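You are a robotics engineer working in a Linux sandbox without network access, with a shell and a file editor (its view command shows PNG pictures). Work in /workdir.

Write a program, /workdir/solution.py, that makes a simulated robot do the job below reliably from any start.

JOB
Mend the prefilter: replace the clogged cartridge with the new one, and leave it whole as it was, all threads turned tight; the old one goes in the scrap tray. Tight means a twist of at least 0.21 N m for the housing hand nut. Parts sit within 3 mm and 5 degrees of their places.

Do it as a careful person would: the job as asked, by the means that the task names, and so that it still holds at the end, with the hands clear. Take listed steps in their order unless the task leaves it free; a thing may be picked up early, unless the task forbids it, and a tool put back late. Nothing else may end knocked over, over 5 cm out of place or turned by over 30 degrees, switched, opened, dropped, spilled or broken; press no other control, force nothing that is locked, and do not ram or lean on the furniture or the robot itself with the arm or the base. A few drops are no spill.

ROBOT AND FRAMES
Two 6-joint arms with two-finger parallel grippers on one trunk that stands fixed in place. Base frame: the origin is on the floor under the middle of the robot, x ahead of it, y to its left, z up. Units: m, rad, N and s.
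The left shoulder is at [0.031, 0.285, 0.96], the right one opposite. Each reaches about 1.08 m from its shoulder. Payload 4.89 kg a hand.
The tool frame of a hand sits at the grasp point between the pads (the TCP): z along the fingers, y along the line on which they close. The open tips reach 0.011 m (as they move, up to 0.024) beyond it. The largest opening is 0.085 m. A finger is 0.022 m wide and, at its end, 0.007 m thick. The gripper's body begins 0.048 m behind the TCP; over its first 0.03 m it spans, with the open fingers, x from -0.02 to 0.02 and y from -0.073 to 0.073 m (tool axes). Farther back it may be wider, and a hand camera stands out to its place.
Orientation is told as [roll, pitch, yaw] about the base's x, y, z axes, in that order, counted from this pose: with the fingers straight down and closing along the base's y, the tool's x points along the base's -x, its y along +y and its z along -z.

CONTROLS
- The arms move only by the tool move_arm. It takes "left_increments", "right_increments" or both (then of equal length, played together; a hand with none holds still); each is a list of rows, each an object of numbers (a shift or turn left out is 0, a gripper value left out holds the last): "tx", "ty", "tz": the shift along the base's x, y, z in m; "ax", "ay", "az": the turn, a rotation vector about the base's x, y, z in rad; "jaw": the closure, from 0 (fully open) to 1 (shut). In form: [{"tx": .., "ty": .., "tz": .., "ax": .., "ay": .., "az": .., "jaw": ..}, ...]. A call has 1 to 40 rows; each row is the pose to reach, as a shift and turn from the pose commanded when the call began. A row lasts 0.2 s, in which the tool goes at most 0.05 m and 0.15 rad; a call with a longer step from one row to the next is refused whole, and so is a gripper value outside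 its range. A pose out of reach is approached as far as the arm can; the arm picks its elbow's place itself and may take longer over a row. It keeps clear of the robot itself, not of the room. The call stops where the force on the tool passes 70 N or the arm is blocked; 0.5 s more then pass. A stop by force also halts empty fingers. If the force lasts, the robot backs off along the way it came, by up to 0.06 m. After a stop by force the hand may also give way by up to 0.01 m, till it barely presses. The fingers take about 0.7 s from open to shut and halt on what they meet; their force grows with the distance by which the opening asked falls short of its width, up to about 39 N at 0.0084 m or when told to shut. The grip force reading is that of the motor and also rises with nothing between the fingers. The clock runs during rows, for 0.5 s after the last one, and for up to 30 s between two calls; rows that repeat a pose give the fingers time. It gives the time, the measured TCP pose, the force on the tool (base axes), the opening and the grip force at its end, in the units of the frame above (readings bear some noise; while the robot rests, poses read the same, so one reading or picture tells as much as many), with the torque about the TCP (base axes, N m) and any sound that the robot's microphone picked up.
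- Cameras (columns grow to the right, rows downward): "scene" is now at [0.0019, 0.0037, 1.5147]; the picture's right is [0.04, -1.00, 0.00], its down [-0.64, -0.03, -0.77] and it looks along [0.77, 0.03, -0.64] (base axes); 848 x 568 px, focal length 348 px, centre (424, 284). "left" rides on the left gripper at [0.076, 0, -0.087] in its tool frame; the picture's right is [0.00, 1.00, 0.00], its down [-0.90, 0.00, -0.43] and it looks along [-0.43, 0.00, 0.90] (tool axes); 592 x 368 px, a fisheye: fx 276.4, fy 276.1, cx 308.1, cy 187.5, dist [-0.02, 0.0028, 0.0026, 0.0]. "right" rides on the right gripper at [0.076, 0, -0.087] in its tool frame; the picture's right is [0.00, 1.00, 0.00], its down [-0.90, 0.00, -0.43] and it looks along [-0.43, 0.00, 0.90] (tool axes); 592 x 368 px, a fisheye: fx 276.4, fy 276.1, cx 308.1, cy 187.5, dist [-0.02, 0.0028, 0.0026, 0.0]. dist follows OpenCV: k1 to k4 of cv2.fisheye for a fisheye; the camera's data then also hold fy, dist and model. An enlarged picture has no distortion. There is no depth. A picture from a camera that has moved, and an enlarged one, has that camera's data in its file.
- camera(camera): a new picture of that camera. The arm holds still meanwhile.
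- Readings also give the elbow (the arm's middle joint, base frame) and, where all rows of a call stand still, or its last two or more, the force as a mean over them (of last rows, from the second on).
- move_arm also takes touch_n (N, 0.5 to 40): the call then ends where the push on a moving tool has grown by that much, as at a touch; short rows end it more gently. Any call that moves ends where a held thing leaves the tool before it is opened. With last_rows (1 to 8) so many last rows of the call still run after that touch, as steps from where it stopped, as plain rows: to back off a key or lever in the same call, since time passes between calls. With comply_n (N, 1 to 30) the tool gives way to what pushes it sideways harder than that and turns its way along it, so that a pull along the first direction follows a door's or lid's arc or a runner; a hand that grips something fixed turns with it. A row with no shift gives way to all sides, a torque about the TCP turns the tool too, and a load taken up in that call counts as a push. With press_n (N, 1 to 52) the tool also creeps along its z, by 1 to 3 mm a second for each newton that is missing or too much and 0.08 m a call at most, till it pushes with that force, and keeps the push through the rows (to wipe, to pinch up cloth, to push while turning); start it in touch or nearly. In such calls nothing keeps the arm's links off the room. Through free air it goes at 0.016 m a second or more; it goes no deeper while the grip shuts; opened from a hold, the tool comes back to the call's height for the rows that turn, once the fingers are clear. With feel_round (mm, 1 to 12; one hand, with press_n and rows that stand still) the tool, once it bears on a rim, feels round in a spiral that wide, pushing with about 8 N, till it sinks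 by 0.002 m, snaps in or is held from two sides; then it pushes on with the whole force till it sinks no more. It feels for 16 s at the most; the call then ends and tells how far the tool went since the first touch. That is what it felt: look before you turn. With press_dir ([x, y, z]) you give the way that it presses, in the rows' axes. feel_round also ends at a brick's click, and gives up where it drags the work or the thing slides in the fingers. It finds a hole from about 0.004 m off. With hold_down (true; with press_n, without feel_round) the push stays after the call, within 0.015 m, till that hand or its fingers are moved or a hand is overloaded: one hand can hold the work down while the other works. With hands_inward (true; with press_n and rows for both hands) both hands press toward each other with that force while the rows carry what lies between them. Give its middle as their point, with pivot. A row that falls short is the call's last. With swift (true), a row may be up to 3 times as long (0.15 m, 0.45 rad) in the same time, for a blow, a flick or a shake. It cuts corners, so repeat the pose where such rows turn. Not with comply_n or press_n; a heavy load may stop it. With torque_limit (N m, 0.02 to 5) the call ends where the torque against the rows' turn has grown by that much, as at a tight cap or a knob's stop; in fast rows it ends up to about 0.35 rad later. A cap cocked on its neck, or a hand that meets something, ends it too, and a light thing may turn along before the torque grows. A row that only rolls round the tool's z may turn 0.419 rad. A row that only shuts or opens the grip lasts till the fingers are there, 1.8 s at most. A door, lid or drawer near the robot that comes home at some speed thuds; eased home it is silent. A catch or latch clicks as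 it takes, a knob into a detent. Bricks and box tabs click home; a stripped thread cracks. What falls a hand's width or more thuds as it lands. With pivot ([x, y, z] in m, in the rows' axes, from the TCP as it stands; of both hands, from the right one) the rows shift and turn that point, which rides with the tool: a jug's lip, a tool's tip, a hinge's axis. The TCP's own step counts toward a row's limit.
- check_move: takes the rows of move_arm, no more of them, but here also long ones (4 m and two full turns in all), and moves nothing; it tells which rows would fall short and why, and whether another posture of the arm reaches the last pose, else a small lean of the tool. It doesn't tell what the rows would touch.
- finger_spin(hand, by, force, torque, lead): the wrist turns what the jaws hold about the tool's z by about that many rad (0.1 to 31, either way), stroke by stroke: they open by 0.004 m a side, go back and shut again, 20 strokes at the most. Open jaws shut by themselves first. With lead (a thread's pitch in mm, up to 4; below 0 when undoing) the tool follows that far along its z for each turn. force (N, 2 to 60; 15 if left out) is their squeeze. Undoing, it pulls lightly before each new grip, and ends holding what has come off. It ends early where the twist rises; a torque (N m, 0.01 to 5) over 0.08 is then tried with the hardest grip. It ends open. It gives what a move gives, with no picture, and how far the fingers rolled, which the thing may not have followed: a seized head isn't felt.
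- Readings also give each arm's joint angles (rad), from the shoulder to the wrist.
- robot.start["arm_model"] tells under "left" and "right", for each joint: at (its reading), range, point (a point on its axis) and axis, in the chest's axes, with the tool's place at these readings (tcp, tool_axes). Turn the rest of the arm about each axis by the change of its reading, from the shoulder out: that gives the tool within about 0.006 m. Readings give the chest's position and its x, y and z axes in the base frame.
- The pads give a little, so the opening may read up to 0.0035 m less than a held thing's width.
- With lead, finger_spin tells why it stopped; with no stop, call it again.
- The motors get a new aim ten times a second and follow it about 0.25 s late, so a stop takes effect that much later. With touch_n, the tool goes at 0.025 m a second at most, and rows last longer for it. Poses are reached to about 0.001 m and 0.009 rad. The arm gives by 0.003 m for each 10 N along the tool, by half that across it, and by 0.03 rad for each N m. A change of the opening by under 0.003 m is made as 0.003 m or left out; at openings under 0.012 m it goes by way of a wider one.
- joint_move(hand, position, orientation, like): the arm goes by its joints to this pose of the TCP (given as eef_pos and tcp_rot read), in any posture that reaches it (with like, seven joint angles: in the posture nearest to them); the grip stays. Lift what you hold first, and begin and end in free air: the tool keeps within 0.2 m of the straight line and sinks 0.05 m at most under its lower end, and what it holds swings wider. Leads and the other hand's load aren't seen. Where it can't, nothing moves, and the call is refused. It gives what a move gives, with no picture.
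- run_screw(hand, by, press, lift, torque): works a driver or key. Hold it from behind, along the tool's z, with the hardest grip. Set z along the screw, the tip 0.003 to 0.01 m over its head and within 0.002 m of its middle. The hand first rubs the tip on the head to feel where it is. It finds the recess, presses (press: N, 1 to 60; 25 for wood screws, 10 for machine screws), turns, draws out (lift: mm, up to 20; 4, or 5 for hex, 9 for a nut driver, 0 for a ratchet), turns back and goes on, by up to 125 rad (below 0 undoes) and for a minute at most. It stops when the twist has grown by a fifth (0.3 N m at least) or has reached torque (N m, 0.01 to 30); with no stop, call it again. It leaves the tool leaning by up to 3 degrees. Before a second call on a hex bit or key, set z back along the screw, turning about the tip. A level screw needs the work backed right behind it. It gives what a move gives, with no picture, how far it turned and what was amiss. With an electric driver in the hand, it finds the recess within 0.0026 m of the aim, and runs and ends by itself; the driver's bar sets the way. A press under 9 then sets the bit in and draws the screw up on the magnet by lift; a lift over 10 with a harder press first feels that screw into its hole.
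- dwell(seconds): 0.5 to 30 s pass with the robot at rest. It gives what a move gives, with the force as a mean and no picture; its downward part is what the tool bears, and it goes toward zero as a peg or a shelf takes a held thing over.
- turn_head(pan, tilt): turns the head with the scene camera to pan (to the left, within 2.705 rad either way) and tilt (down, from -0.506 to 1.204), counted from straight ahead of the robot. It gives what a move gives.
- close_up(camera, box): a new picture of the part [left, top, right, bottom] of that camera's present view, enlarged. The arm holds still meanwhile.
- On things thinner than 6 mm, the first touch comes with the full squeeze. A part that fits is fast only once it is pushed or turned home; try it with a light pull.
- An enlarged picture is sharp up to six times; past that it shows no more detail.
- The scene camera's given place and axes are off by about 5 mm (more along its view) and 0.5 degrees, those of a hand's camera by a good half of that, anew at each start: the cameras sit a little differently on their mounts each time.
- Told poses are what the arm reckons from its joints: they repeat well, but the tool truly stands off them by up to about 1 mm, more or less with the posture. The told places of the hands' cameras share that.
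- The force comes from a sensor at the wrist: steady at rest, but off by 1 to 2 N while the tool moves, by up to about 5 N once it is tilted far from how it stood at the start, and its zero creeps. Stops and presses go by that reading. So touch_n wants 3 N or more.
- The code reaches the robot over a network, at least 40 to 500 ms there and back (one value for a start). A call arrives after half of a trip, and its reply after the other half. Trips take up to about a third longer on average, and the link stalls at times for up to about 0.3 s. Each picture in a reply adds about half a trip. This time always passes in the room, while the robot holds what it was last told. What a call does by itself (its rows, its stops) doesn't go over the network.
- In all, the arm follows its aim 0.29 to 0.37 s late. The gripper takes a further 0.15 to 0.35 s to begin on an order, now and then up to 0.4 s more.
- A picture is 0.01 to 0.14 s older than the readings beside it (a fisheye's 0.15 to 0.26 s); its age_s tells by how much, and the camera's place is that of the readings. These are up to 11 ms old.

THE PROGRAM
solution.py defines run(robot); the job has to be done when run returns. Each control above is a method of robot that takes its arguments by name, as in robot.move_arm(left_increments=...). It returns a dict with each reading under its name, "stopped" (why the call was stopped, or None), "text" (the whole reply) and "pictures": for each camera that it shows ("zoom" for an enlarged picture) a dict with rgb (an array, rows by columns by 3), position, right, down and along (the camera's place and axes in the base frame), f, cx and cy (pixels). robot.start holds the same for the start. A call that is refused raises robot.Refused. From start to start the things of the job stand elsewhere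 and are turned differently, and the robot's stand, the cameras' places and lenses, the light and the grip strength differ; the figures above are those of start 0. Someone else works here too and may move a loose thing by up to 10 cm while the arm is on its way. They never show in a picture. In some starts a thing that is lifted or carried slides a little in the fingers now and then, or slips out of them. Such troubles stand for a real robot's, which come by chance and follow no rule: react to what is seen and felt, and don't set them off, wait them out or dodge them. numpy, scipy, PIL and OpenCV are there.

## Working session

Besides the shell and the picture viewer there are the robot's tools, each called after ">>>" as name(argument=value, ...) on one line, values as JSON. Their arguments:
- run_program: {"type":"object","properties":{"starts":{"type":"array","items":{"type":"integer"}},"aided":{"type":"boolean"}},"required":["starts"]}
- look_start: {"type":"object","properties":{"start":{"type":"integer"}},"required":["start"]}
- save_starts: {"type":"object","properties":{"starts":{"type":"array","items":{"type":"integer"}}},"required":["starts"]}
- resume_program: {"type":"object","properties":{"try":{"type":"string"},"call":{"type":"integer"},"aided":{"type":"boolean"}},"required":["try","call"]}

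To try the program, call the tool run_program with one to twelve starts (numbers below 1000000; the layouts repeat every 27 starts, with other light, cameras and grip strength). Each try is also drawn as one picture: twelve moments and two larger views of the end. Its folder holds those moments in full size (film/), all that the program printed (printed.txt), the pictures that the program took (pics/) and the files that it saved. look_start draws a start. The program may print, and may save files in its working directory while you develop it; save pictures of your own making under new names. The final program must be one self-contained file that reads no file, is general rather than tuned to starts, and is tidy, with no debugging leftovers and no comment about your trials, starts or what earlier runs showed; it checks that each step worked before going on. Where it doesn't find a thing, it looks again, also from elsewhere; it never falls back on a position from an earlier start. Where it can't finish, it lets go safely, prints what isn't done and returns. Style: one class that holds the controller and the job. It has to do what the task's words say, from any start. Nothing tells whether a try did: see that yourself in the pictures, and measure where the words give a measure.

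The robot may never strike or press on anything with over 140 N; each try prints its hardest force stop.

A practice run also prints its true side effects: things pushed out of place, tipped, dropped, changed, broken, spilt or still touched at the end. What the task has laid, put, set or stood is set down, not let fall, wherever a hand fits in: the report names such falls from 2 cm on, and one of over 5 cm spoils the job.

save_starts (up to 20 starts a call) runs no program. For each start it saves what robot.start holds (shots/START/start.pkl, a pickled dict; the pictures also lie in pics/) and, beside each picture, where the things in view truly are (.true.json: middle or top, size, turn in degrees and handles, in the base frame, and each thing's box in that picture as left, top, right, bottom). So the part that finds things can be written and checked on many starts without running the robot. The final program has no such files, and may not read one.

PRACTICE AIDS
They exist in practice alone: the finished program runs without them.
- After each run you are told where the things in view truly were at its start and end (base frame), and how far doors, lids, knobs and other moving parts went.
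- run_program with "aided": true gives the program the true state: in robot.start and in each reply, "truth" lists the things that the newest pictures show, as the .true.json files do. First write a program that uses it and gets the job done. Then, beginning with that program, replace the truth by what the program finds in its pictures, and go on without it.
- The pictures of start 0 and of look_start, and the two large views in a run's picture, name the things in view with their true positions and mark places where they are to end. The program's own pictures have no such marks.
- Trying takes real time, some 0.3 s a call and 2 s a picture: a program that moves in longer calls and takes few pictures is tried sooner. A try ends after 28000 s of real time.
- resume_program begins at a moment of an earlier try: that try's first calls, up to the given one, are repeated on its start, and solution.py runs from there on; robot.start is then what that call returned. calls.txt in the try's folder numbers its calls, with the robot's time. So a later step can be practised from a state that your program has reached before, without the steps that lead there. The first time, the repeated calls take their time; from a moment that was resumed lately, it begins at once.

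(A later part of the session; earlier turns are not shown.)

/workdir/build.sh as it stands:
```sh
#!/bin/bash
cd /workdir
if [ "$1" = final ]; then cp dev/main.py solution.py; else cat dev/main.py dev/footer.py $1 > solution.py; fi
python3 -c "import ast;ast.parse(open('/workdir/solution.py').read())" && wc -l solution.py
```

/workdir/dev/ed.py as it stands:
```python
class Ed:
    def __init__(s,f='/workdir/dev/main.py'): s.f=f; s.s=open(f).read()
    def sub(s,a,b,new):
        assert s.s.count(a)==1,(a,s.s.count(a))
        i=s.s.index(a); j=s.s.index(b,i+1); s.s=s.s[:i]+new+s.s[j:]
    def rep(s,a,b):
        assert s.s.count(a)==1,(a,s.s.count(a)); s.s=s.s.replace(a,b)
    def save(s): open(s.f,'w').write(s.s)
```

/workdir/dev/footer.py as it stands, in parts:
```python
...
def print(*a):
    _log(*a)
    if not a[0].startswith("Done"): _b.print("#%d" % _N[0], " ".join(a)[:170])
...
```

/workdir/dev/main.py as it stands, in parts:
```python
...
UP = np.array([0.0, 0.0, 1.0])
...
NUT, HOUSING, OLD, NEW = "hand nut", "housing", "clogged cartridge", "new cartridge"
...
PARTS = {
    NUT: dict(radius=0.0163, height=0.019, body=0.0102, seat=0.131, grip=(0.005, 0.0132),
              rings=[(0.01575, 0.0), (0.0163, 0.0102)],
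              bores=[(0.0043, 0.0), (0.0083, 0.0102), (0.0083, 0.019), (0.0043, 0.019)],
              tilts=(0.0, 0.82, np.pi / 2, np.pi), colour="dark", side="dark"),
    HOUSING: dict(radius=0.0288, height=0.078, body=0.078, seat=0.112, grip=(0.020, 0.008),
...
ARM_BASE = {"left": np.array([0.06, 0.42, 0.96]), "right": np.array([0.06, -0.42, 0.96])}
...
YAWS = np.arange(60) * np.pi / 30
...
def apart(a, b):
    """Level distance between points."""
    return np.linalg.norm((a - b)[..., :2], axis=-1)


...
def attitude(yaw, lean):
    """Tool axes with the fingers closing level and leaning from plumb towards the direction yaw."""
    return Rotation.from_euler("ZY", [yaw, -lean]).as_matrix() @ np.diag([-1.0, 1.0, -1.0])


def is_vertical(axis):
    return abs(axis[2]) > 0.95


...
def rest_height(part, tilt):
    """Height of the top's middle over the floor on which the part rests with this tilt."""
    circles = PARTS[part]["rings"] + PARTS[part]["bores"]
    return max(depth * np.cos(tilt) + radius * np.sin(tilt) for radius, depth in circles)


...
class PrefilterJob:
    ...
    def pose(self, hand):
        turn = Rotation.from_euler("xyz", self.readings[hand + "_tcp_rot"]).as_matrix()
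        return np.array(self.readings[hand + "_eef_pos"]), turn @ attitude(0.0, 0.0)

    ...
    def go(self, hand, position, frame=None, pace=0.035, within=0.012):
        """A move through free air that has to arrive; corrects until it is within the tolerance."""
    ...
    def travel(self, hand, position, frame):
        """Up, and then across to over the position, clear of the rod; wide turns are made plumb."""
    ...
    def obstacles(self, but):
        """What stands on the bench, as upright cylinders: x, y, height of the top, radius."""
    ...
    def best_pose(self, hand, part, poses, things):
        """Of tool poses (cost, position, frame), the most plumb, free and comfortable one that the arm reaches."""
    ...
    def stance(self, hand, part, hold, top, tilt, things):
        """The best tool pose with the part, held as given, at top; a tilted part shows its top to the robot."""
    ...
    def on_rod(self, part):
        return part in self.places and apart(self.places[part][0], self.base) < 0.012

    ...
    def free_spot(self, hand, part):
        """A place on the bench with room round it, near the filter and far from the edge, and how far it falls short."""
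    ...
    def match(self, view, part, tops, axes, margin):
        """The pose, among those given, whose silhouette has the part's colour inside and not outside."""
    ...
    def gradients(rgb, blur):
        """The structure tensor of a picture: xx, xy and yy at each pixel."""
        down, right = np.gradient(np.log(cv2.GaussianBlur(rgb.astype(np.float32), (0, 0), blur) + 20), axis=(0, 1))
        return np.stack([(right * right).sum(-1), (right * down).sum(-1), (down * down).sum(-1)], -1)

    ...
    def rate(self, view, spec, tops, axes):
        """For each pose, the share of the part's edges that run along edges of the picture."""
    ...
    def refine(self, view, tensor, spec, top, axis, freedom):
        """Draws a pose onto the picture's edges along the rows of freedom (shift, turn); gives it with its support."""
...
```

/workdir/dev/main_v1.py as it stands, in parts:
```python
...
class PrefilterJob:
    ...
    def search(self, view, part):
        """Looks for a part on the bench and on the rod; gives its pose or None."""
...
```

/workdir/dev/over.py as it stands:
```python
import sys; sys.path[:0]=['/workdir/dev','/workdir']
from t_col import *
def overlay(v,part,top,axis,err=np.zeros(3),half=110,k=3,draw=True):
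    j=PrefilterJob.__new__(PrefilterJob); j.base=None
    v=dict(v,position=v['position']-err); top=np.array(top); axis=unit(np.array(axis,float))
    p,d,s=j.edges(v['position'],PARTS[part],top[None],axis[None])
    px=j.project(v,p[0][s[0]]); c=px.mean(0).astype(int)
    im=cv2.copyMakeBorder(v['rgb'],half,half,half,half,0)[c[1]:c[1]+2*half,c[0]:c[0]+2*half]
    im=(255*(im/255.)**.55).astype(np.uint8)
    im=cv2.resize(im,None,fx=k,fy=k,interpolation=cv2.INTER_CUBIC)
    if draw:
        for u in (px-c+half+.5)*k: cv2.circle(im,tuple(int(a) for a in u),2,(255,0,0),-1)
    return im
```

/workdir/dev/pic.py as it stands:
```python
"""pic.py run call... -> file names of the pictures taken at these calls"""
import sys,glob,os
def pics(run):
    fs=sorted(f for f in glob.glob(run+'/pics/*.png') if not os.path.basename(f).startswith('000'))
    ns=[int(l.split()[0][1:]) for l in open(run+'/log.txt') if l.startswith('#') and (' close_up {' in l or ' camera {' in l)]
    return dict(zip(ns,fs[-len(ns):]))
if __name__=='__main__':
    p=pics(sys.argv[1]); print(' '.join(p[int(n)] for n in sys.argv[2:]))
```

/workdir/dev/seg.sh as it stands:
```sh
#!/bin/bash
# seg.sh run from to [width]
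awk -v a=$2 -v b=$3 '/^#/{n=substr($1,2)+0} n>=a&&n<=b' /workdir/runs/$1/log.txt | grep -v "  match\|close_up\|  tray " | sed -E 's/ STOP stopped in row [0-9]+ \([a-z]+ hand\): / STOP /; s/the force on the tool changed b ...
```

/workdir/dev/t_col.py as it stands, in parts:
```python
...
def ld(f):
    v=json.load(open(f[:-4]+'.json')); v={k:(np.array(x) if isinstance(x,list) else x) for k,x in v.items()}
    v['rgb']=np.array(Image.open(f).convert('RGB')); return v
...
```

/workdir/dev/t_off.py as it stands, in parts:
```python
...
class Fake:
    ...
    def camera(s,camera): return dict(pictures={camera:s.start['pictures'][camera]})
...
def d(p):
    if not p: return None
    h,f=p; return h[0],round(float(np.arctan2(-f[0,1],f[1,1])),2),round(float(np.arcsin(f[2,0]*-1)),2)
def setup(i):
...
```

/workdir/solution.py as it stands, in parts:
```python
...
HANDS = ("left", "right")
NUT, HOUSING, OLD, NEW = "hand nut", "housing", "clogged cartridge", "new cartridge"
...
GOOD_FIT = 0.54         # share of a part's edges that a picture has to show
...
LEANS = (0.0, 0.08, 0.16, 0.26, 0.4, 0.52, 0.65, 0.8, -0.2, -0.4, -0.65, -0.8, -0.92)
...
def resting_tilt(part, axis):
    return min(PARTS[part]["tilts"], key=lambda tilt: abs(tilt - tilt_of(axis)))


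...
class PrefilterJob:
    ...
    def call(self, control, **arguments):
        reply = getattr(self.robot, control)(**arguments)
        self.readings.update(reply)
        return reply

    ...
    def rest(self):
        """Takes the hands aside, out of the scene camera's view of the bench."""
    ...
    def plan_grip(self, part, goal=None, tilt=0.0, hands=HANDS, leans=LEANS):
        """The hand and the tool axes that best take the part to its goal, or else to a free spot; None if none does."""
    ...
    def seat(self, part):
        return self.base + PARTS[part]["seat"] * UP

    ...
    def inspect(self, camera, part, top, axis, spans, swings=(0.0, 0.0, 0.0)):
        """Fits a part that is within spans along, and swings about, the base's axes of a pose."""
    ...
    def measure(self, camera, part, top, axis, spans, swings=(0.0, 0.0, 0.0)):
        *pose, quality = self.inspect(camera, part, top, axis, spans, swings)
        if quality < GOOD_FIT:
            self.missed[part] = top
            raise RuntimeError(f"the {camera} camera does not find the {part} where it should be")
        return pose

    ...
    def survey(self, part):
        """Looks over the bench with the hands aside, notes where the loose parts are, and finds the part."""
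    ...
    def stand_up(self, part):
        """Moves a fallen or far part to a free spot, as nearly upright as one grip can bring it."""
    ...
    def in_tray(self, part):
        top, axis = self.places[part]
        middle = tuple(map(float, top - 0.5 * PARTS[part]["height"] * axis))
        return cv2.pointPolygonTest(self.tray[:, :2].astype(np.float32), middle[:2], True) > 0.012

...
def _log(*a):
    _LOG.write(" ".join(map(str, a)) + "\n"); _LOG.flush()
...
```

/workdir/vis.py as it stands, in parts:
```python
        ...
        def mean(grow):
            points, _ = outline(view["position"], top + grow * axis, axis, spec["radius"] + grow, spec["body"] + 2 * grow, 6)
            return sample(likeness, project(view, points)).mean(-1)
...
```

```bash
cd /workdir && python3 - <<'E'
import sys; sys.path[:0]=['/workdir/dev','/workdir']
from over import *
p=pics('runs/020_start29')
def cerr(v,E):
    # tool axes from the camera's axes
    cam=np.array([v['right'],v['down'],v['along']]).T; loc=np.array([[0,1,0],[-.9,0,-.43],[-.43,0,.9]]).T
    return cam@loc.T@(np.array(E)*1e-3)
A=[]
for n,top in ((17,[0.8290,0.3208,0.7402]),(20,[0.8290,0.3208,0.7402])):
    v=ld(p[n]); e=cerr(v,[4.25,-.58,-1.22]); print(v['f'],v['rgb'].shape)
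    A+=[overlay(v,NUT,top,[0,0,-1],e,170,1,False),overlay(v,NUT,top,[0,0,-1],e,170,1)]
Image.fromarray(np.hstack(A)).save('/workdir/v/a.png')
E
grep -A2 "^#4[0-4] " runs/020_start29/log.txt | grep -B1 -A1 "q 0.76" | cut -c1-200
```

```text
886.5 (592, 592, 3)
1149.4 (592, 592, 3)
#42  inspect>close_look>look close_up {'camera': 'left','box': [0,103,50,153]}
     fit hand nut [0.6874, -0.2501, 0.7565] axis [0.994, 0.007] q 0.76 moved [-0.8, 34.8, 0.0] ERR [-141.6, -571.1, -2.5] tilt 180
     match hand nut [0.6874, -0.2501, 0.7565] [0.99, 0.01, 0.11] score 0.04 err [-141.6, -571.1, -2.5]
```

View /workdir/v/a.png

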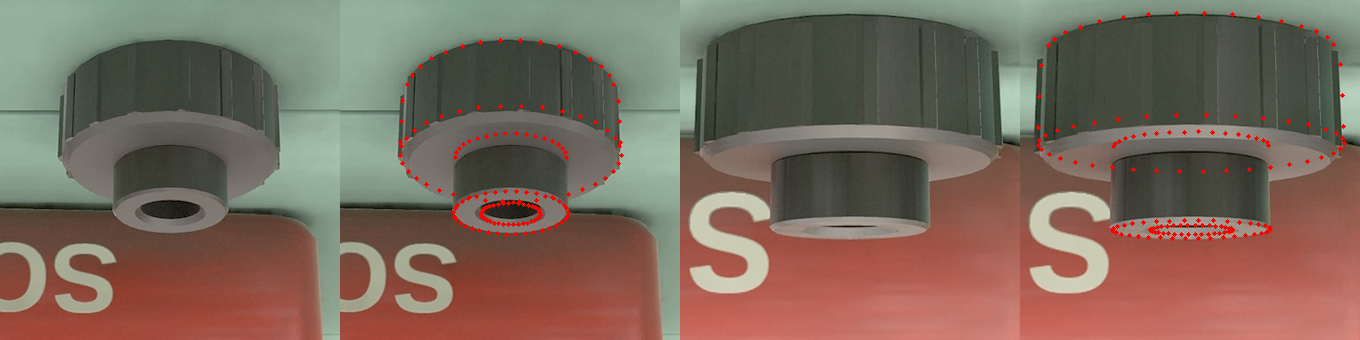

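```bash
cd /workdir && cat > dev/t_nut.py <<'E'
import sys; sys.path[:0]=['/workdir/dev','/workdir']
from t_col import *
import pickle,os
LOC=np.array([[0,1,0],[-.9,0,-.43],[-.43,0,.9]]).T
def cases(run,part,err=None,ok=lambda t,a,q:q>.6):
    p=pics(run); err=dict(err or {}); n=None; cam=None; who=''
    for l in open(run+'/log.txt'):
        if l.startswith('#'):
            n=int(l.split()[0][1:]); m=re.search(r"'camera': '(\w+)'",l); cam=m and m[1]; who=l.split()[1].split('>')[0]
        m=re.search(r'calibrate (\w+) (\[.*?\])',l)
        if m: err[m[1]]=eval(m[2])
        m=re.match(r'\s+fit (.*?) (\[.*?\]) axis (\[.*?\]) q ([\d.]+)',l)
        if m and m[1]==part and n in p and ok(np.array(eval(m[2])),eval(m[3]),float(m[4])):
            v=ld(p[n]); e=np.array(err.get(cam,[0,0,0]))*1e-3
            if cam!='scene': e=np.array([v['right'],v['down'],v['along']]).T@LOC.T@e
            v['position']=v['position']-e
            yield (who if cam!='scene' else 'scene'),v,np.array(eval(m[2])),eval(m[3])
if __name__=='__main__':
    C=[]
    for r in ('100','103','106','109'):
        for who,v,t,a in cases('runs/018_start'+r,NUT): C.append((who,v,t,np.r_[a,1.]))
    C=[c for i,c in enumerate(C) if c[0]!='scene' or i%3==0]
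    E={'left': [4.25, -0.58, -1.22], 'scene': [-2.39, -1.22, 9.65], 'right': [-1.15, -0.95, 2.67]}
    for who,v,t,a in cases('runs/020_start29',NUT,E,lambda t,a,q:t[2]<.745 and abs(t[1]-.32)<.01): C.append(('down_'+who,v,t,-UP))
    j=PrefilterJob.__new__(PrefilterJob); j.base=None
    T=[j.gradients(c[1]['rgb'],1.0) for c in C]; print(len(C))
    def test(rings,bores,body):
        spec=dict(PARTS[NUT],rings=rings,bores=bores,body=body); out={}
        for (who,v,t,a),te in zip(C,T):
            t2,a2,s=j.refine(v,te,spec,t,a,.01*np.eye(6)[:3]); t2,a2,s=j.refine(v,te,spec,t2,a2,.01*np.eye(6)[:3])
            out.setdefault(who,[]).append(((s+j.rate(v,spec,t2[None],a2[None])[0])/2,(t2-t)[2]*1e3))
        print(rings,bores[1:3],'\n   ',{k:(round(float(np.mean(x,0)[0]),2),round(float(np.min(x,0)[0]),2),round(float(np.mean(x,0)[1]),1)) for k,x in out.items()},flush=True)
    test([(0.01575,0),(0.0163,0.0102)],[(0.0043,0),(0.0083,0.0102),(0.0083,0.019),(0.0043,0.019)],.0102)
    for r2,d2 in ((.0163,.0102),(.016,.011),(.0163,.0107),(.0157,.0114)):
      for c in ((.008,.0186),(.0078,.019)):
        test([(0.01575,0),(r2,d2)],[(0.0043,0),(0.008,0.012),c,(0.0043,0.019)],d2)
E
time python3 dev/t_nut.py
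```

```text
65
[(0.01575, 0), (0.0163, 0.0102)] [(0.0083, 0.0102), (0.0083, 0.019)] 
    {'inspect': (0.83, 0.78, 0.0), 'scene': (0.83, 0.82, 2.1), 'inspect_hold': (0.81, 0.75, -0.0), 'down_scene': (0.71, 0.7, -17.6), 'down_inspect': (0.58, 0.47, -0.8)}
[(0.01575, 0), (0.0163, 0.0102)] [(0.008, 0.012), (0.008, 0.0186)] 
    {'inspect': (0.83, 0.78, 0.0), 'scene': (0.83, 0.82, 2.1), 'inspect_hold': (0.81, 0.75, -0.0), 'down_scene': (0.78, 0.78, -19.7), 'down_inspect': (0.62, 0.41, -1.0)}
[(0.01575, 0), (0.0163, 0.0102)] [(0.008, 0.012), (0.0078, 0.019)] 
    {'inspect': (0.83, 0.78, 0.0), 'scene': (0.83, 0.82, 2.1), 'inspect_hold': (0.81, 0.75, -0.0), 'down_scene': (0.71, 0.7, -6.7), 'down_inspect': (0.6, 0.45, 1.0)}
[(0.01575, 0), (0.016, 0.011)] [(0.008, 0.012), (0.008, 0.0186)] 
    {'inspect': (0.84, 0.81, -0.0), 'scene': (0.84, 0.82, -0.6), 'inspect_hold': (0.82, 0.77, -0.1), 'down_scene': (0.83, 0.83, -12.6), 'down_inspect': (0.68, 0.33, -1.1)}
[(0.01575, 0), (0.016, 0.011)] [(0.008, 0.012), (0.0078, 0.019)] 
    {'inspect': (0.84, 0.81, -0.0), 'scene': (0.84, 0.82, -0.6), 'inspect_hold': (0.82, 0.77, -0.1), 'down_scene': (0.77, 0.76, -2.1), 'down_inspect': (0.65, 0.38, 0.6)}
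[(0.01575, 0), (0.0163, 0.0107)] [(0.008, 0.012), (0.008, 0.0186)] 
    {'inspect': (0.83, 0.78, -0.2), 'scene': (0.84, 0.82, -1.1), 'inspect_hold': (0.81, 0.76, -0.3), 'down_scene': (0.82, 0.82, -17.3), 'down_inspect': (0.66, 0.44, -1.0)}
[(0.01575, 0), (0.0163, 0.0107)] [(0.008, 0.012), (0.0078, 0.019)] 
    {'inspect': (0.83, 0.78, -0.2), 'scene': (0.84, 0.82, -1.1), 'inspect_hold': (0.81, 0.76, -0.3), 'down_scene': (0.75, 0.74, -6.6), 'down_inspect': (0.64, 0.55, 0.4)}
[(0.01575, 0), (0.0157, 0.0114)] [(0.008, 0.012), (0.008, 0.0186)] 
    {'inspect': (0.82, 0.79, 0.3), 'scene': (0.84, 0.81, -1.1), 'inspect_hold': (0.8, 0.74, 0.1), 'down_scene': (0.78, 0.78, -5.8), 'down_inspect': (0.65, 0.47, -0.7)}
[(0.01575, 0), (0.0157, 0.0114)] [(0.008, 0.012), (0.0078, 0.019)] 
    {'inspect': (0.82, 0.79, 0.3), 'scene': (0.84, 0.81, -1.1), 'inspect_hold': (0.8, 0.74, 0.1), 'down_scene': (0.73, 0.73, 8.1), 'down_inspect': (0.63, 0.48, 1.3)}
real	0m43.314s
user	0m38.094s
sys	0m2.792s
```

```bash
cd /workdir && python3 - <<'E'
import sys; sys.path[:0]=['dev']
from ed import Ed
e=Ed()
e.rep("""              rings=[(0.01575, 0.0), (0.0163, 0.0102)],
              bores=[(0.0043, 0.0), (0.0083, 0.0102), (0.0083, 0.019), (0.0043, 0.019)],
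""","""              rings=[(0.01575, 0.0), (0.016, 0.011)], bores=[(0.0043, 0.0), (0.008, 0.0186), (0.0043, 0.019)],
              roots=[(0.008, 0.012)],
""")
e.rep("body=0.0102","body=0.011")
e.rep("""        for radius, depth in spec["rings"] + spec["bores"]:
""","""        for radius, depth in spec["rings"] + spec["bores"] + spec.get("roots", []):
""")
e.rep("""            seen = facing | near if (radius, depth) in spec["rings"] else facing & (near | (depth in (0, spec["height"])))
""","""            seen = facing | near if (radius, depth) in spec["rings"] else facing & (near | ((radius, depth) in spec["bores"]))
""")
e.save()
E
python3 - <<'E'
import sys; sys.path[:0]=['/workdir/dev']
from main import *
print([round(rest_height(NUT,t),4) for t in PARTS[NUT]['tilts']], np.degrees(np.arctan2(0.0186-0.011,0.016-0.008)))
E
python3 dev/mkresume.py 017_start29 73 3 up
```

```text
[np.float64(0.019), np.float64(0.0192), np.float64(0.016), np.float64(0.0)] 43.53119928561417
1161 solution.py
[0.8502, 0.0901, 0.7402] {'left': [4.25, -0.58, -1.22], 'scene': [-2.39, -1.22, 9.65], 'right': [-1.15, -0.95, 2.67]} 2 {'hand nut'}
```

>>> resume_program(try="017_start29", call=73, aided=true)

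```text
start 29: the program ran to its end; ended at 316 s after 74 calls; force stops 0; side effects: none; picture: runs/021_start29/film.png
truly, at the start (base frame, m): new cartridge middle [0.928, -0.109, 0.772], turned -105.0 degrees; filter housing middle [0.85, 0.09, 0.813], turned -90.0 degrees; housing hand nut middle [0.85, 0.09, 0.861], turned -90.0 degrees; scrap tray inside top [0.933, 0.272, 0.744], turned -4.0 degrees
truly, at the end (base frame, m): new cartridge middle [0.928, -0.109, 0.772], turned -105.0 degrees; filter housing middle [0.85, 0.09, 0.813], turned -90.0 degrees; housing hand nut middle [0.85, -0.167, 0.749], turned 86.0 degrees; scrap tray inside top [0.933, 0.272, 0.744], turned -4.0 degrees
```

```bash
cd /workdir && dev/seg.sh 021_start29 1 80 175 | grep -v "new cartridge\|q 0.[0-4]"
```

```text
#1 170.4 travel>rise>go L p[0.8022,0.2102,0.9233] r[-0.002,0.005,-0.11] F[0.2,0.1,0.2] Tz-0.02 w0.0408
#2 174.0 rest>travel>go L p[0.5096,0.39,1.1192] r[-0.002,-0.005,-0.002] F[0.2,0.2,0.3] Tz-0.02 w0.0408
     fit hand nut [0.8221, 0.3178, 0.7592] axis [0.0, 0.0] q 0.52 moved [-1.1, -0.3, 0.0] ERR [-6.9, -3.2, 0.2] tilt 180
     fit hand nut [0.8282, 0.3201, 0.7594] axis [-0.698, -0.219] q 0.50 moved [5.0, 2.0, -0.0] ERR [-0.8, -0.9, 0.4] tilt 180
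     fit hand nut [0.8101, 0.0562, 0.7594] axis [0.705, 0.234] q 0.52 moved [-4.2, 5.1, -0.0] ERR [-18.9, -264.8, 0.4] tilt 180
     fit hand nut [0.8082, 0.1223, 0.7594] axis [0.725, -0.029] q 0.59 moved [-9.0, -6.8, -0.0] ERR [-20.8, -198.7, 0.4] tilt 180
     fit hand nut [0.8308, 0.3212, 0.7402] axis [0.0, 0.0] q 0.78 moved [-1.4, 0.1, 0.0] ERR [1.8, 0.2, -18.8] tilt 180
#15 190.5 stand_up>approach>set_jaws L p[0.5097,0.3899,1.1191] r[-0.002,-0.005,-0.002] F[0.0,0.1,0.2] Tz-0.03 w0.0508
#16 193.9 approach>travel>go L p[0.8215,0.321,0.9241] r[0.003,-0.792,0.005] F[-1.9,0.5,0.9] Tz-0.06 w0.0508
#17 199.8 approach>descend>feel_to L p[0.8213,0.3217,0.7987] r[0.003,-0.792,0.005] F[-1.4,0.3,1.0] Tz-0.02 w0.0508
     fit hand nut [0.8304, 0.3207, 0.7396] axis [0.0, 0.0] q 0.68 moved [-0.4, -0.5, -0.6] ERR [1.4, -0.3, -19.4] tilt 180
#19 202.0 stand_up>approach>go L p[0.8214,0.3206,0.8] r[-0.009,-0.802,0.003] F[-1.5,0.5,0.6] Tz-0.05 w0.0508
#20 204.3 approach>descend>feel_to L p[0.821,0.3205,0.7641] r[-0.009,-0.802,0.003] F[-1.4,0.6,1.1] Tz-0.06 w0.0504
     fit hand nut [0.8298, 0.3207, 0.7403] axis [0.0, 0.0] q 0.58 moved [-0.6, -0.0, 0.6] ERR [0.8, -0.3, -18.7] tilt 180
#22 206.1 stand_up>approach>go L p[0.8202,0.3204,0.7649] r[0.003,-0.803,-0.005] F[-1.4,0.5,1.0] Tz-0.05 w0.0508
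#23 208.1 stand_up>lift>set_jaws L p[0.8202,0.3204,0.765] r[0.003,-0.803,-0.005] F[-1.3,0.4,1.1] Tz-0.04 w0.0316
#24 209.7 stand_up>lift>feel_to L p[0.82,0.3205,0.78] r[0.003,-0.803,-0.005] F[-1.7,0.7,0.2] Tz-0.08 w0.0316
#25 213.2 lift>rise>go L p[0.8197,0.3204,0.9188] r[0.003,-0.803,-0.005] F[-1.3,0.6,0.4] Tz-0.06 w0.0316
#26 217.8 carry>travel>go L p[0.8157,0.2248,0.9203] r[0.003,0.771,0.836] F[1.4,-0.4,0.8] Tz-0.12 w0.0316
#27 223.9 carry>descend>feel_to L p[0.8146,0.2247,0.7917] r[0.003,0.771,0.836] F[1.3,-0.3,0.8] Tz-0.11 w0.0316
     fit hand nut [0.7986, 0.2067, 0.7835] axis [-0.672, -0.74] q 0.61 moved [0.5, 0.3, 5.7] ERR [-5.4, -6.3, -21.5] tilt 90
#29 226.3 set_down>line_up>go L p[0.8146,0.2235,0.7843] r[0.005,0.784,0.845] F[1.3,-0.2,1.4] Tz-0.1 w0.0316
#30 228.2 park>set_down>feel_to L p[0.8147,0.2236,0.7646] r[0.005,0.782,0.845] F[0.9,-0.3,1.7] Tz-0.08 w0.0316 STOP touch
#31 229.5 set_down>release>set_jaws L p[0.8147,0.2236,0.7646] r[0.005,0.782,0.845] F[1.3,-0.5,1.4] Tz-0.11 w0.0504
#32 232.1 travel>rise>go L p[0.8144,0.2237,0.923] r[0.005,0.782,0.845] F[1.3,-0.4,1.0] Tz-0.12 w0.0504
#33 235.6 rest>travel>go L p[0.5099,0.3903,1.1204] r[-0.003,0.0,-0.002] F[0.2,0.6,0.0] Tz-0.02 w0.0504
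     fit hand nut [0.7911, 0.2065, 0.7594] axis [-0.219, 0.542] q 0.67 moved [-8.1, -6.6, -0.0] ERR [-9.9, -7.5, -16.6] tilt 90
     fit hand nut [0.8077, 0.0552, 0.7594] axis [0.733, -0.012] q 0.54 moved [-6.5, 4.1, -0.0] ERR [6.7, -158.8, -16.6] tilt 90
     fit hand nut [0.7945, 0.2074, 0.7562] axis [-0.66, -0.751] q 0.87 moved [-1.7, -2.7, 0.0] ERR [-6.5, -6.6, -19.8] tilt 90
#43 247.1 stand_up>approach>set_jaws R p[0.5101,-0.3901,1.1201] r[-0.003,-0.003,-0.002] F[0.0,0.9,0.0] Tz-0.01 w0.0504
#44 252.3 approach>travel>go R p[0.791,0.204,0.9231] r[0.002,-0.799,0.846] F[-1.0,0.8,-0.9] Tz-0.13 w0.0504
#45 257.7 approach>descend>feel_to R p[0.7918,0.2041,0.8125] r[0.002,-0.799,0.846] F[-0.8,1.5,-0.5] Tz-0.12 w0.0504
     fit hand nut [0.7949, 0.2074, 0.7547] axis [-0.663, -0.748] q 0.80 moved [0.4, -0.1, -1.5] ERR [-6.1, -6.6, -21.3] tilt 90
#47 264.3 stand_up>approach>go R p[0.7918,0.204,0.8124] r[0.002,-0.799,0.846] F[-0.7,1.3,-0.6] Tz-0.1 w0.0504
#48 267.2 approach>descend>feel_to R p[0.7921,0.2038,0.7645] r[0.002,-0.799,0.846] F[-1.0,1.4,-0.6] Tz-0.14 w0.0504
     fit hand nut [0.7932, 0.2062, 0.7548] axis [-0.706, -0.708] q 0.80 moved [-1.7, -1.2, 0.2] ERR [-7.8, -7.8, -21.2] tilt 90
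#50 269.1 stand_up>approach>go R p[0.7914,0.2031,0.7637] r[0.002,-0.799,0.846] F[-0.7,1.8,-0.6] Tz-0.14 w0.0504
#51 270.5 stand_up>approach>go R p[0.7893,0.203,0.7645] r[-0.007,-0.805,0.851] F[-1.2,1.8,-1.0] Tz-0.19 w0.0504
#52 271.8 stand_up>approach>go R p[0.7906,0.2018,0.7634] r[0.002,-0.799,0.845] F[-0.4,2.1,-0.4] Tz-0.15 w0.0504
#53 273.2 stand_up>lift>set_jaws R p[0.7906,0.2017,0.7641] r[0.0,-0.8,0.846] F[0.2,1.3,1.0] Tz-0.17 w0.0296
#54 274.7 stand_up>lift>feel_to R p[0.7904,0.202,0.7776] r[0.002,-0.799,0.845] F[-0.8,1.7,-1.1] Tz-0.17 w0.0296
#55 278.2 lift>rise>go R p[0.7905,0.2021,0.9199] r[0.002,-0.799,0.845] F[-0.6,1.6,-1.2] Tz-0.16 w0.0296
#56 280.5 carry>travel>go R p[0.7887,0.2008,0.9187] r[-0.005,-0.216,0.845] F[0.2,1.0,-0.8] Tz0.0 w0.0296 ['right hand out of reach,approached as far as the arm can: row 6 (row
#57 282.1 carry>travel>go R p[0.7868,0.1985,0.9187] r[0.023,-0.202,0.607] F[-0.4,0.8,-0.4] Tz-0.01 w0.0296 ['right hand out of reach,approached as far as the arm can: row 4 (r
#58 289.6 carry>travel>go R p[0.8522,-0.1759,0.9193] r[-0.003,0.757,-1.258] F[-3.3,2.3,-2.3] Tz-0.21 w0.0296
#59 295.8 carry>descend>feel_to R p[0.8528,-0.1763,0.7905] r[-0.003,0.757,-1.257] F[-2.7,2.1,-2.1] Tz-0.15 w0.0296
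#61 298.2 set_down>line_up>go R p[0.853,-0.1751,0.7844] r[-0.009,0.749,-1.26] F[-2.8,2.1,-1.8] Tz-0.17 w0.0296
#62 300.0 park>set_down>feel_to R p[0.853,-0.1762,0.7658] r[-0.009,0.749,-1.26] F[-2.5,2.0,-0.8] Tz-0.15 w0.0296 STOP touch
#63 301.5 set_down>release>set_jaws R p[0.8529,-0.1762,0.7659] r[-0.009,0.749,-1.26] F[-2.9,2.0,-1.6] Tz-0.17 w0.0504
#64 304.1 travel>rise>go R p[0.8532,-0.1759,0.9229] r[-0.005,0.749,-1.26] F[-3.0,1.6,-2.3] Tz-0.22 w0.0504
#65 306.8 rest>travel>go R p[0.853,-0.1761,0.9229] r[0.003,0.004,-1.253] F[-0.2,0.6,-0.2] Tz0.01 w0.0504
#66 311.2 rest>travel>go R p[0.853,-0.1762,0.9231] r[0.0,0.0,0.372] F[-0.1,0.4,0.0] Tz0.01 w0.0504
#67 314.9 rest>travel>go R p[0.51,-0.3899,1.1199] r[0.0,-0.003,0.002] F[-0.1,0.8,-0.3] Tz-0.01 w0.0504
     fit hand nut [0.8491, -0.1659, 0.7592] axis [0.0, 0.0] q 0.82 moved [4.9, -1.0, 0.0] ERR [-0.9, 1.1, 0.2] tilt 0
Done: stand up
```

```bash
cd /workdir && python3 - <<'E'
import sys; sys.path[:0]=['dev']
from ed import Ed
e=Ed()
e.rep("""    def measure(self, camera, part, top, axis, spans, swings=(0.0, 0.0, 0.0)):
        *pose, quality = self.inspect(camera, part, top, axis, spans, swings)
        if quality < GOOD_FIT:""","""    def measure(self, camera, part, top, axis, spans, swings=(0.0, 0.0, 0.0), least=GOOD_FIT):
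        *pose, quality = self.inspect(camera, part, top, axis, spans, swings)
        if quality < least:""")
e.rep("np.minimum(swings, 0.05))","np.minimum(swings, 0.05), 0.8 * GOOD_FIT)")
e.save()
E
cat > dev/mkresume.py <<'E'
"""mkresume.py run:call[:up] ... -> solution.py that goes on from any of these calls (up: only stand the part up)"""
import sys,re,subprocess
CASES={}
for arg in sys.argv[1:]:
    run,call,*mode=arg.split(':'); call=int(call)
    L=open('/workdir/runs/%s/log.txt'%run).read().split('\n')
    k=next(i for i,l in enumerate(L) if l.startswith('#%d '%call)); err={}; done=0
    for l in L[:k]:
        m=re.search(r'calibrate (\w+) (\[.*?\]) base (\[.*?\])',l)
        if m: err[m[1]]=eval(m[2]); base=eval(m[3])
        done+=l.startswith('Done')
    up=set()
    for l in L[:k+2]:
        m=re.search(r'TEST DROP (.*?) row|the (hand nut|housing|new cartridge|clogged cartridge) has slipped',l)
        if m: up={m[1] or m[2]}
    t=float(next(l for l in open('/workdir/runs/%s/calls.txt'%run) if l.startswith('%d '%call)).split()[1])
    CASES[t]=(base,err,done,up,bool(mode)); print(arg,t,base,done,up)
open('/workdir/dev/resume_extra.py','w').write(f'''

def run(robot):
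    start = dict(robot.start); start["pictures"] = {{}}
    start.update({{k: v for k, v in robot.dwell(seconds=0.5).items() if k != "pictures"}})
    CASES = {CASES}
    base, err, done, up, only = CASES[min(CASES, key=lambda t: abs(t + 1.2 - start["time_s"]))]
    _log("case", base, start["time_s"])
    for name in ("scene", *HANDS):
        start["pictures"][name] = robot.camera(camera=name)["pictures"][name]
    class R:
        def __getattr__(s, k): return start if k == "start" else getattr(robot, k)
    job = PrefilterJob(R())
    job.base = np.array(base); job.upset = up
    job.camera_errors.update({{k: np.array(v) * 1e-3 for k, v in err.items()}})
    on = [OLD, HOUSING, NUT][:max(5 - done, 0)] if done < 5 else [NEW, HOUSING][:done - 5]
    job.places = {{p: (job.seat(p), UP) for p in on}}
    count, attempt = [0], job.attempt
    def attempt2(name, step):
        count[0] += 1
        return True if count[0] <= done else attempt(name, step)
    job.attempt = attempt2
    if only:
        part = list(up)[0]
        attempt("stand up", lambda: _upright(job, part)); job.rest()
    else:
        job.run()
def _upright(job, part):
    for _ in range(4):
        job.survey(part)
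        if resting_tilt(part, job.places[part][1]) == 0 and not job.in_tray(part) and job.plan_grip(part, job.seat(part), leans=[0.0] if part == NUT else LEANS): return True
        job.stand_up(part)
''')
subprocess.run(['/workdir/build.sh','dev/resume_extra.py'])
E
python3 dev/mkresume.py 017_start33:186:up 017_start36:110:up 017_start29:206:up 017_start27:70:up 017_start35:75:up
```

```text
1165 solution.py
017_start33:186:up 415.9 [0.75, -0.0099, 0.7403] 5 {'new cartridge'}
017_start36:110:up 244.7 [0.85, 0.0395, 0.7404] 3 {'housing'}
017_start29:206:up 419.2 [0.8502, 0.0901, 0.7402] 5 {'new cartridge'}
017_start27:70:up 164.9 [0.8499, -0.0095, 0.7401] 2 {'hand nut'}
017_start35:75:up 197.1 [0.8002, 0.04, 0.7404] 2 {'hand nut'}
```

>>> resume_program(try="017_start33", call=186, aided=true)

```text
start 33: the program ran to its end; ended at 541 s after 85 calls; force stops 0; side effects: none; picture: runs/022_start33/film.png
truly, at the start (base frame, m): new cartridge middle [0.635, -0.037, 0.772], turned 38.0 degrees; filter housing middle [0.75, -0.01, 0.813], turned -90.0 degrees; housing hand nut middle [0.75, -0.01, 0.861], turned -90.0 degrees; scrap tray inside top [0.748, 0.191, 0.744], turned -8.0 degrees; scrap tray middle [0.748, 0.191, 0.755], turned -98.0 degrees
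truly, at the end (base frame, m): 
#12 Could not yet stand up: the new cartridge is out of reach
#23 Could not yet stand up: the new cartridge is out of reach
#34 Could not yet stand up: the new cartridge is out of reach
#45 Could not yet stand up: the new cartridge is out of reach
```

>>> resume_program(try="017_start36", call=110, aided=true)

```text
start 36: the program ran to its end; ended at 330 s after 46 calls; force stops 0; side effects: none; picture: runs/023_start36/film.png
truly, at the start (base frame, m): new cartridge middle [0.808, -0.11, 0.772], turned 34.0 degrees; filter housing middle [0.85, 0.04, 0.813], turned -90.0 degrees; housing hand nut middle [0.85, 0.04, 0.861], turned -90.0 degrees; scrap tray inside top [0.816, 0.192, 0.744], turned 16.0 degrees; scrap tray middle [0.816, 0.192, 0.755], turned -74.0 degrees
truly, at the end (base frame, m): new cartridge middle [0.808, -0.11, 0.772], turned 34.0 degrees; filter housing middle [0.865, 0.367, 0.779], turned 161.0 degrees; housing hand nut middle [0.934, 0.292, 0.752], turned -125.0 degrees; clogged cartridge middle [0.85, 0.04, 0.806], turned -90.0 degrees; scrap tray inside top [0.816, 0.192, 0.744], turned 16.0 degrees
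```

>>> resume_program(try="017_start29", call=206, aided=true)

```text
start 29: the program ran to its end; ended at 498 s after 48 calls; force stops 0; side effects: cf old was dropped, not set down; picture: runs/024_start29/film.png
truly, at the start (base frame, m): new cartridge middle [0.928, -0.109, 0.772], turned -105.0 degrees; filter housing middle [0.85, 0.09, 0.813], turned -90.0 degrees; housing hand nut middle [0.85, 0.09, 0.861], turned -90.0 degrees; scrap tray inside top [0.933, 0.272, 0.744], turned -4.0 degrees
truly, at the end (base frame, m): new cartridge middle [0.849, -0.168, 0.772], turned 96.0 degrees; filter housing middle [0.848, 0.461, 0.779], turned -74.0 degrees; housing hand nut middle [0.829, 0.321, 0.75], turned 39.0 degrees; clogged cartridge middle [0.939, 0.276, 0.776], turned -113.0 degrees; scrap tray inside top [0.933, 0.274, 0.744], turned -4.0 degrees
```

>>> resume_program(try="017_start27", call=70, aided=true)

```text
start 27: the program ran to its end; ended at 236 s after 39 calls; force stops 0; side effects: none; picture: runs/025_start27/film.png
truly, at the start (base frame, m): new cartridge middle [0.877, -0.168, 0.772], turned 56.0 degrees; filter housing middle [0.85, -0.01, 0.813], turned -90.0 degrees; housing hand nut middle [0.85, -0.01, 0.861], turned -90.0 degrees; scrap tray inside top [0.829, 0.178, 0.744], turned -6.0 degrees
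truly, at the end (base frame, m): new cartridge middle [0.877, -0.168, 0.772], turned 56.0 degrees; filter housing middle [0.85, -0.01, 0.813], turned -90.0 degrees; housing hand nut middle [0.873, -0.258, 0.749], turned 103.0 degrees; scrap tray inside top [0.829, 0.178, 0.744], turned -6.0 degrees
```

```bash
cd /workdir && dev/seg.sh 022_start33 1 13 175 | head -30; echo ...; dev/seg.sh 022_start33 46 90 200 | grep -v "q 0.[0-4]" | head -50; python3 - <<'E'
import sys; sys.path[:0]=['/workdir/dev','/workdir']
from over import *
p=pics('runs/022_start33'); ns=sorted(p)
a=ld(p[ns[0]])['rgb']; b=ld(p[ns[2]])['rgb']
Image.fromarray(np.hstack([a,b])).save('v/a.png')
E
```

```text
#1 422.2 rest>travel>go R p[0.5103,-0.39,1.1196] r[-0.002,0.0,-0.002] F[-0.6,0.7,-0.3] Tz0.01 w0.0517
     fit new cartridge [0.6566, -0.0305, 0.8043] axis [0.0, 0.0] q 0.33 moved [-9.4, 0.4, -0.0] ERR [-15.4, 1.5, 10.3] tilt 84
     fit new cartridge [0.6489, -0.0322, 0.8043] axis [0.0, 0.0] q 0.32 moved [6.9, -1.3, -0.0] ERR [-23.1, -0.2, 10.3] tilt 84
     fit new cartridge [0.938, 0.3119, 0.8043] axis [0.0, 0.0] q 0.14 moved [11.0, -11.2, -0.0] ERR [266.0, 343.9, 10.3] tilt 84
     fit new cartridge [0.7081, -0.029, 0.7621] axis [0.994, 0.068] q 0.71 moved [33.2, 1.9, 0.0] ERR [36.1, 3.0, -31.9] tilt 84
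     fit new cartridge [0.6564, -0.0324, 0.7403] axis [0.0, 0.0] q 0.27 moved [-9.6, -1.5, -0.0] ERR [-15.6, -0.4, -53.7] tilt 84
     fit new cartridge [0.6488, -0.0318, 0.7403] axis [0.0, 0.0] q 0.27 moved [6.8, -0.9, -0.0] ERR [-23.2, 0.2, -53.7] tilt 84
     fit new cartridge [0.9282, 0.3088, 0.7403] axis [0.0, 0.0] q 0.12 moved [1.2, -14.3, -0.0] ERR [256.2, 340.8, -53.7] tilt 84
     fit hand nut [0.8292, -0.1154, 0.7593] axis [0.0, 0.0] q 0.81 moved [1.2, -0.5, -0.0] ERR [-1.8, 0.6, 0.3] tilt 0
     fit housing [0.7664, -0.1776, 0.8183] axis [0.0, 0.0] q 0.85 moved [-4.6, 0.3, 0.0] ERR [-1.6, 0.4, 0.3] tilt 0
     fit clogged cartridge [0.7549, 0.1944, 0.8083] axis [0.0, 0.0] q 0.80 moved [-7.1, -2.7, 0.0] ERR [2.9, 0.4, 0.3] tilt 0
Could not yet stand up: the new cartridge is out of reach
...
     fit new cartridge [0.6397, -0.0331, 0.7621] axis [-0.995, -0.061] q 0.69 moved [-35.3, -2.2, 0.0] ERR [-32.3, -1.1, -31.9] tilt 84
     fit hand nut [0.8292, -0.1154, 0.7593] axis [0.0, 0.0] q 0.80 moved [1.2, -0.5, -0.0] ERR [-1.8, 0.6, 0.3] tilt 0
     fit housing [0.7663, -0.1776, 0.8183] axis [0.0, 0.0] q 0.85 moved [-4.7, 0.3, 0.0] ERR [-1.7, 0.4, 0.3] tilt 0
     fit clogged cartridge [0.7549, 0.1944, 0.8083] axis [0.0, 0.0] q 0.80 moved [-7.1, -2.7, 0.0] ERR [2.9, 0.4, 0.3] tilt 0
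#57 480.9 stand_up>approach>set_jaws R p[0.5104,-0.3899,1.1196] r[-0.002,0.0,-0.002] F[-0.1,0.9,-0.5] Tz0.03 w0.0616
#58 484.8 approach>travel>go R p[0.6517,-0.032,0.9233] r[0.0,-0.803,0.059] F[-5.0,-1.0,0.2] Tz0.08 w0.0616
#59 489.7 approach>descend>feel_to R p[0.6515,-0.0326,0.8285] r[0.0,-0.803,0.059] F[-4.2,-0.8,0.7] Tz0.06 w0.0616
     fit new cartridge [0.6398, -0.0343, 0.7615] axis [-0.993, -0.072] q 0.72 moved [-0.2, -1.2, -0.6] ERR [-32.2, -2.3, -32.5] tilt 84
#61 496.5 stand_up>approach>go R p[0.6523,-0.0335,0.8285] r[0.0,-0.803,0.068] F[-3.6,0.2,0.4] Tz-0.05 w0.0616
#62 500.1 approach>descend>feel_to R p[0.6519,-0.0338,0.7686] r[0.0,-0.801,0.068] F[-3.7,-1.5,0.1] Tz0.12 w0.0616
     fit new cartridge [0.643, -0.0343, 0.7605] axis [-0.985, -0.148] q 0.67 moved [3.2, -0.0, -0.9] ERR [-29.0, -2.3, -33.5] tilt 84
#64 502.5 stand_up>approach>go R p[0.655,-0.0317,0.768] r[0.0,-0.801,0.077] F[-4.2,-0.6,1.0] Tz0.02 w0.0616
#65 504.8 stand_up>lift>set_jaws R p[0.6549,-0.0317,0.7679] r[0.0,-0.798,0.077] F[-3.5,-0.3,0.8] Tz-0.01 w0.0437
#66 506.5 stand_up>lift>feel_to R p[0.655,-0.0317,0.7828] r[0.0,-0.798,0.077] F[-4.0,-1.2,-1.5] Tz0.1 w0.0437
#67 510.1 lift>rise>go R p[0.6555,-0.0321,0.9228] r[0.0,-0.798,0.077] F[-3.3,-0.4,-0.9] Tz0.0 w0.0437
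#68 511.8 travel>rise>go R p[0.6553,-0.0321,0.9466] r[0.0,-0.798,0.077] F[-4.4,-0.9,-0.9] Tz0.02 w0.0437
#69 517.9 carry>travel>go R p[0.7721,-0.2848,0.9453] r[0.0,0.852,-0.938] F[-1.6,1.7,-3.8] Tz0.03 w0.0437
#70 524.1 carry>descend>feel_to R p[0.7715,-0.2847,0.8175] r[0.002,0.852,-0.938] F[-1.4,0.1,-4.0] Tz-0.05 w0.0437
     fit new cartridge [0.768, -0.28, 0.8308] axis [-0.0, -0.002] q 0.69 moved [0.3, -0.5, 11.0] ERR [-1.0, 1.0, -2.2] tilt 179
#72 527.3 set_down>line_up>go R p[0.7717,-0.2847,0.8111] r[0.002,0.852,-0.938] F[-1.3,-0.3,-3.9] Tz-0.08 w0.0437
#73 529.4 park>set_down>feel_to R p[0.7709,-0.2844,0.789] r[0.0,0.852,-0.938] F[-1.9,0.4,-2.0] Tz-0.03 w0.0437 STOP touch
#74 531.0 set_down>release>set_jaws R p[0.771,-0.2846,0.7891] r[0.001,0.853,-0.946] F[-1.4,0.4,-3.0] Tz-0.02 w0.0616
#75 533.5 travel>rise>go R p[0.7713,-0.2851,0.9235] r[0.001,0.853,-0.946] F[-1.5,-0.3,-4.8] Tz-0.11 w0.0616
#76 537.2 rest>travel>go R p[0.5098,-0.3903,1.1194] r[-0.003,0.003,0.004] F[-0.4,0.3,-0.8] Tz0.02 w0.0616
     fit new cartridge [0.7638, -0.2795, 0.8043] axis [0.0, 0.0] q 0.68 moved [-1.2, 0.4, -0.0] ERR [-4.2, 0.5, -0.7] tilt 179
     fit hand nut [0.8292, -0.1154, 0.7593] axis [0.0, 0.0] q 0.81 moved [1.2, -0.5, -0.0] ERR [-1.8, 0.6, 0.3] tilt 0
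     fit housing [0.7664, -0.1776, 0.8183] axis [0.0, 0.0] q 0.86 moved [-4.6, 0.3, 0.0] ERR [-1.6, 0.4, 0.3] tilt 0
     fit clogged cartridge [0.7549, 0.1944, 0.8083] axis [0.0, 0.0] q 0.80 moved [-7.1, -2.7, 0.0] ERR [2.9, 0.4, 0.3] tilt 0
Done: stand up
```

View /workdir/v/a.png

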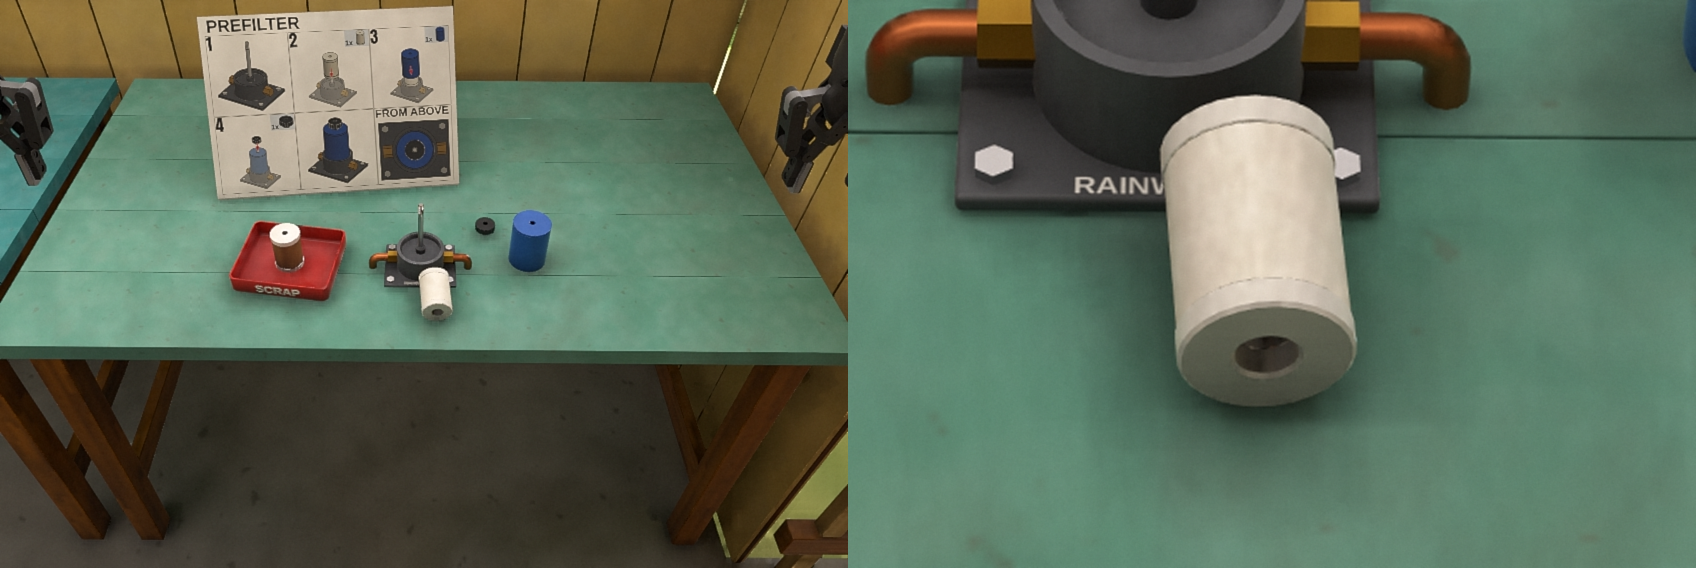

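```bash
cd /workdir && python3 - <<'E'
import sys; sys.path[:0]=['dev']
from ed import Ed
e=Ed()
e.sub("# body: length of the wide part","CARTRIDGE = dict(","""# body: length of the wide part; seat: height of the top over the bench when fitted; grip: how far from
# an end it is gripped; back: how far the TCP stays behind that point; rings, bores, roots: radius and
# depth of the circular edges on the mantle, on the end faces and round the foot of a collar;
# tilts: the ways it can rest on the bench; colour: of its outline; side: of its mantle.
""")
e.rep("grip=(0.018, 0.008)","grip=0.018, back=0.008")
e.rep("grip=(0.005, 0.0132)","grip=0.005, back=0.0132")
e.rep("grip=(0.020, 0.008)","grip=0.020, back=0.008")
e.sub("def grip_point(","    tips = position[2]",'''def grip_depths(part, axis):
    """How far from its top a part may be gripped: near its upper end, or near either end if it lies."""
    depths = (PARTS[part]["grip"], PARTS[part]["body"] - PARTS[part]["grip"])
    return depths[:1] if axis[2] > 0.5 else depths[1:] if axis[2] < -0.5 else depths


def grip_point(part, top, axis, frame, depth):
    """Where the TCP goes to grip a part at this depth, with the finger tips clear of the floor."""
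    position = top - depth * axis - PARTS[part]["back"] * frame[:, 2]
''')
e.sub('''        """The hand and the tool axes that best take''','''    def on_rod(''','''        """The hand, tool axes and depth of the grip that best takes the part to its goal, or else to a free spot."""
        top, axis = self.places[part]
        things = self.obstacles(part)
        choices = [YAWS] if is_vertical(axis) else np.arctan2(axis[1], axis[0]) + np.array([[0.0], [np.pi]])
        best = (np.inf, None)
        for hand in hands:
            spot, drawback = self.free_spot(hand, part)
            place, drawback = (spot + rest_height(part, tilt) * UP, drawback) if goal is None else (goal, 0.0)
            for lean, yaws, depth in itertools.product(leans, choices, grip_depths(part, axis)):
                frames = [attitude(yaw, lean) for yaw in yaws]
                poses = [(30 * depth, grip_point(part, top, axis, frame, depth), frame) for frame in frames]
                cost, position, frame = self.best_pose(hand, part, poses, things)
                if cost < best[0]:
                    hold = (frame.T @ (top - position), frame.T @ axis)
                    cost += self.stance(hand, part, hold, place, tilt, things)[0]
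                    cost += apart(top, ARM_BASE[hand]) + apart(top, place) + 2 * drawback
                    if cost < best[0]:
                        best = (cost, (hand, frame, depth))
        return best[1]

''')
e.rep("import cv2\n","import itertools\n\nimport cv2\n")
e.rep("""            hand, frame = plan
            self.travel(hand, self.base, frame)""","""            hand, frame, _ = plan
            self.travel(hand, self.base, frame)""")
e.rep("UP, attitude(0.0, 0.0))\n        if np.linalg.norm(self.pose(hand)[0] - aim)","UP, attitude(0.0, 0.0), PARTS[NUT][\"grip\"])\n        if np.linalg.norm(self.pose(hand)[0] - aim)")
e.rep("""        hand, frame = plan
        top, axis = self.places[part]""","""        hand, frame, depth = plan
        top, axis = self.places[part]""")
e.rep("position = grip_point(part, top, axis, frame)\n","position = grip_point(part, top, axis, frame, depth)\n")
e.rep("grip_point(part, seen, turned, frame)","grip_point(part, seen, turned, frame, depth)")
e.rep("self.go(hand, grip_point(part, top, axis, frame), frame","self.go(hand, grip_point(part, top, axis, frame, depth), frame")
e.rep("""        if tilt == 0:
            self.upset.discard(part)
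""","")
e.rep("# parts that have fallen and may no longer stand upright","# parts that have fallen, and may be any way up")
e.save()
E
sed -i 's/    h,f=p; return/    h,f=p[:2]; return/' dev/t_off.py
python3 dev/mkresume.py 017_start33:186:up 017_start35:75:up 017_start39:391
```

```text
1173 solution.py
017_start33:186:up 415.9 [0.75, -0.0099, 0.7403] 5 {'new cartridge'}
017_start35:75:up 197.1 [0.8002, 0.04, 0.7404] 2 {'hand nut'}
017_start39:391 1046.4 [0.8001, -0.0599, 0.7404] 7 {'hand nut'}
```

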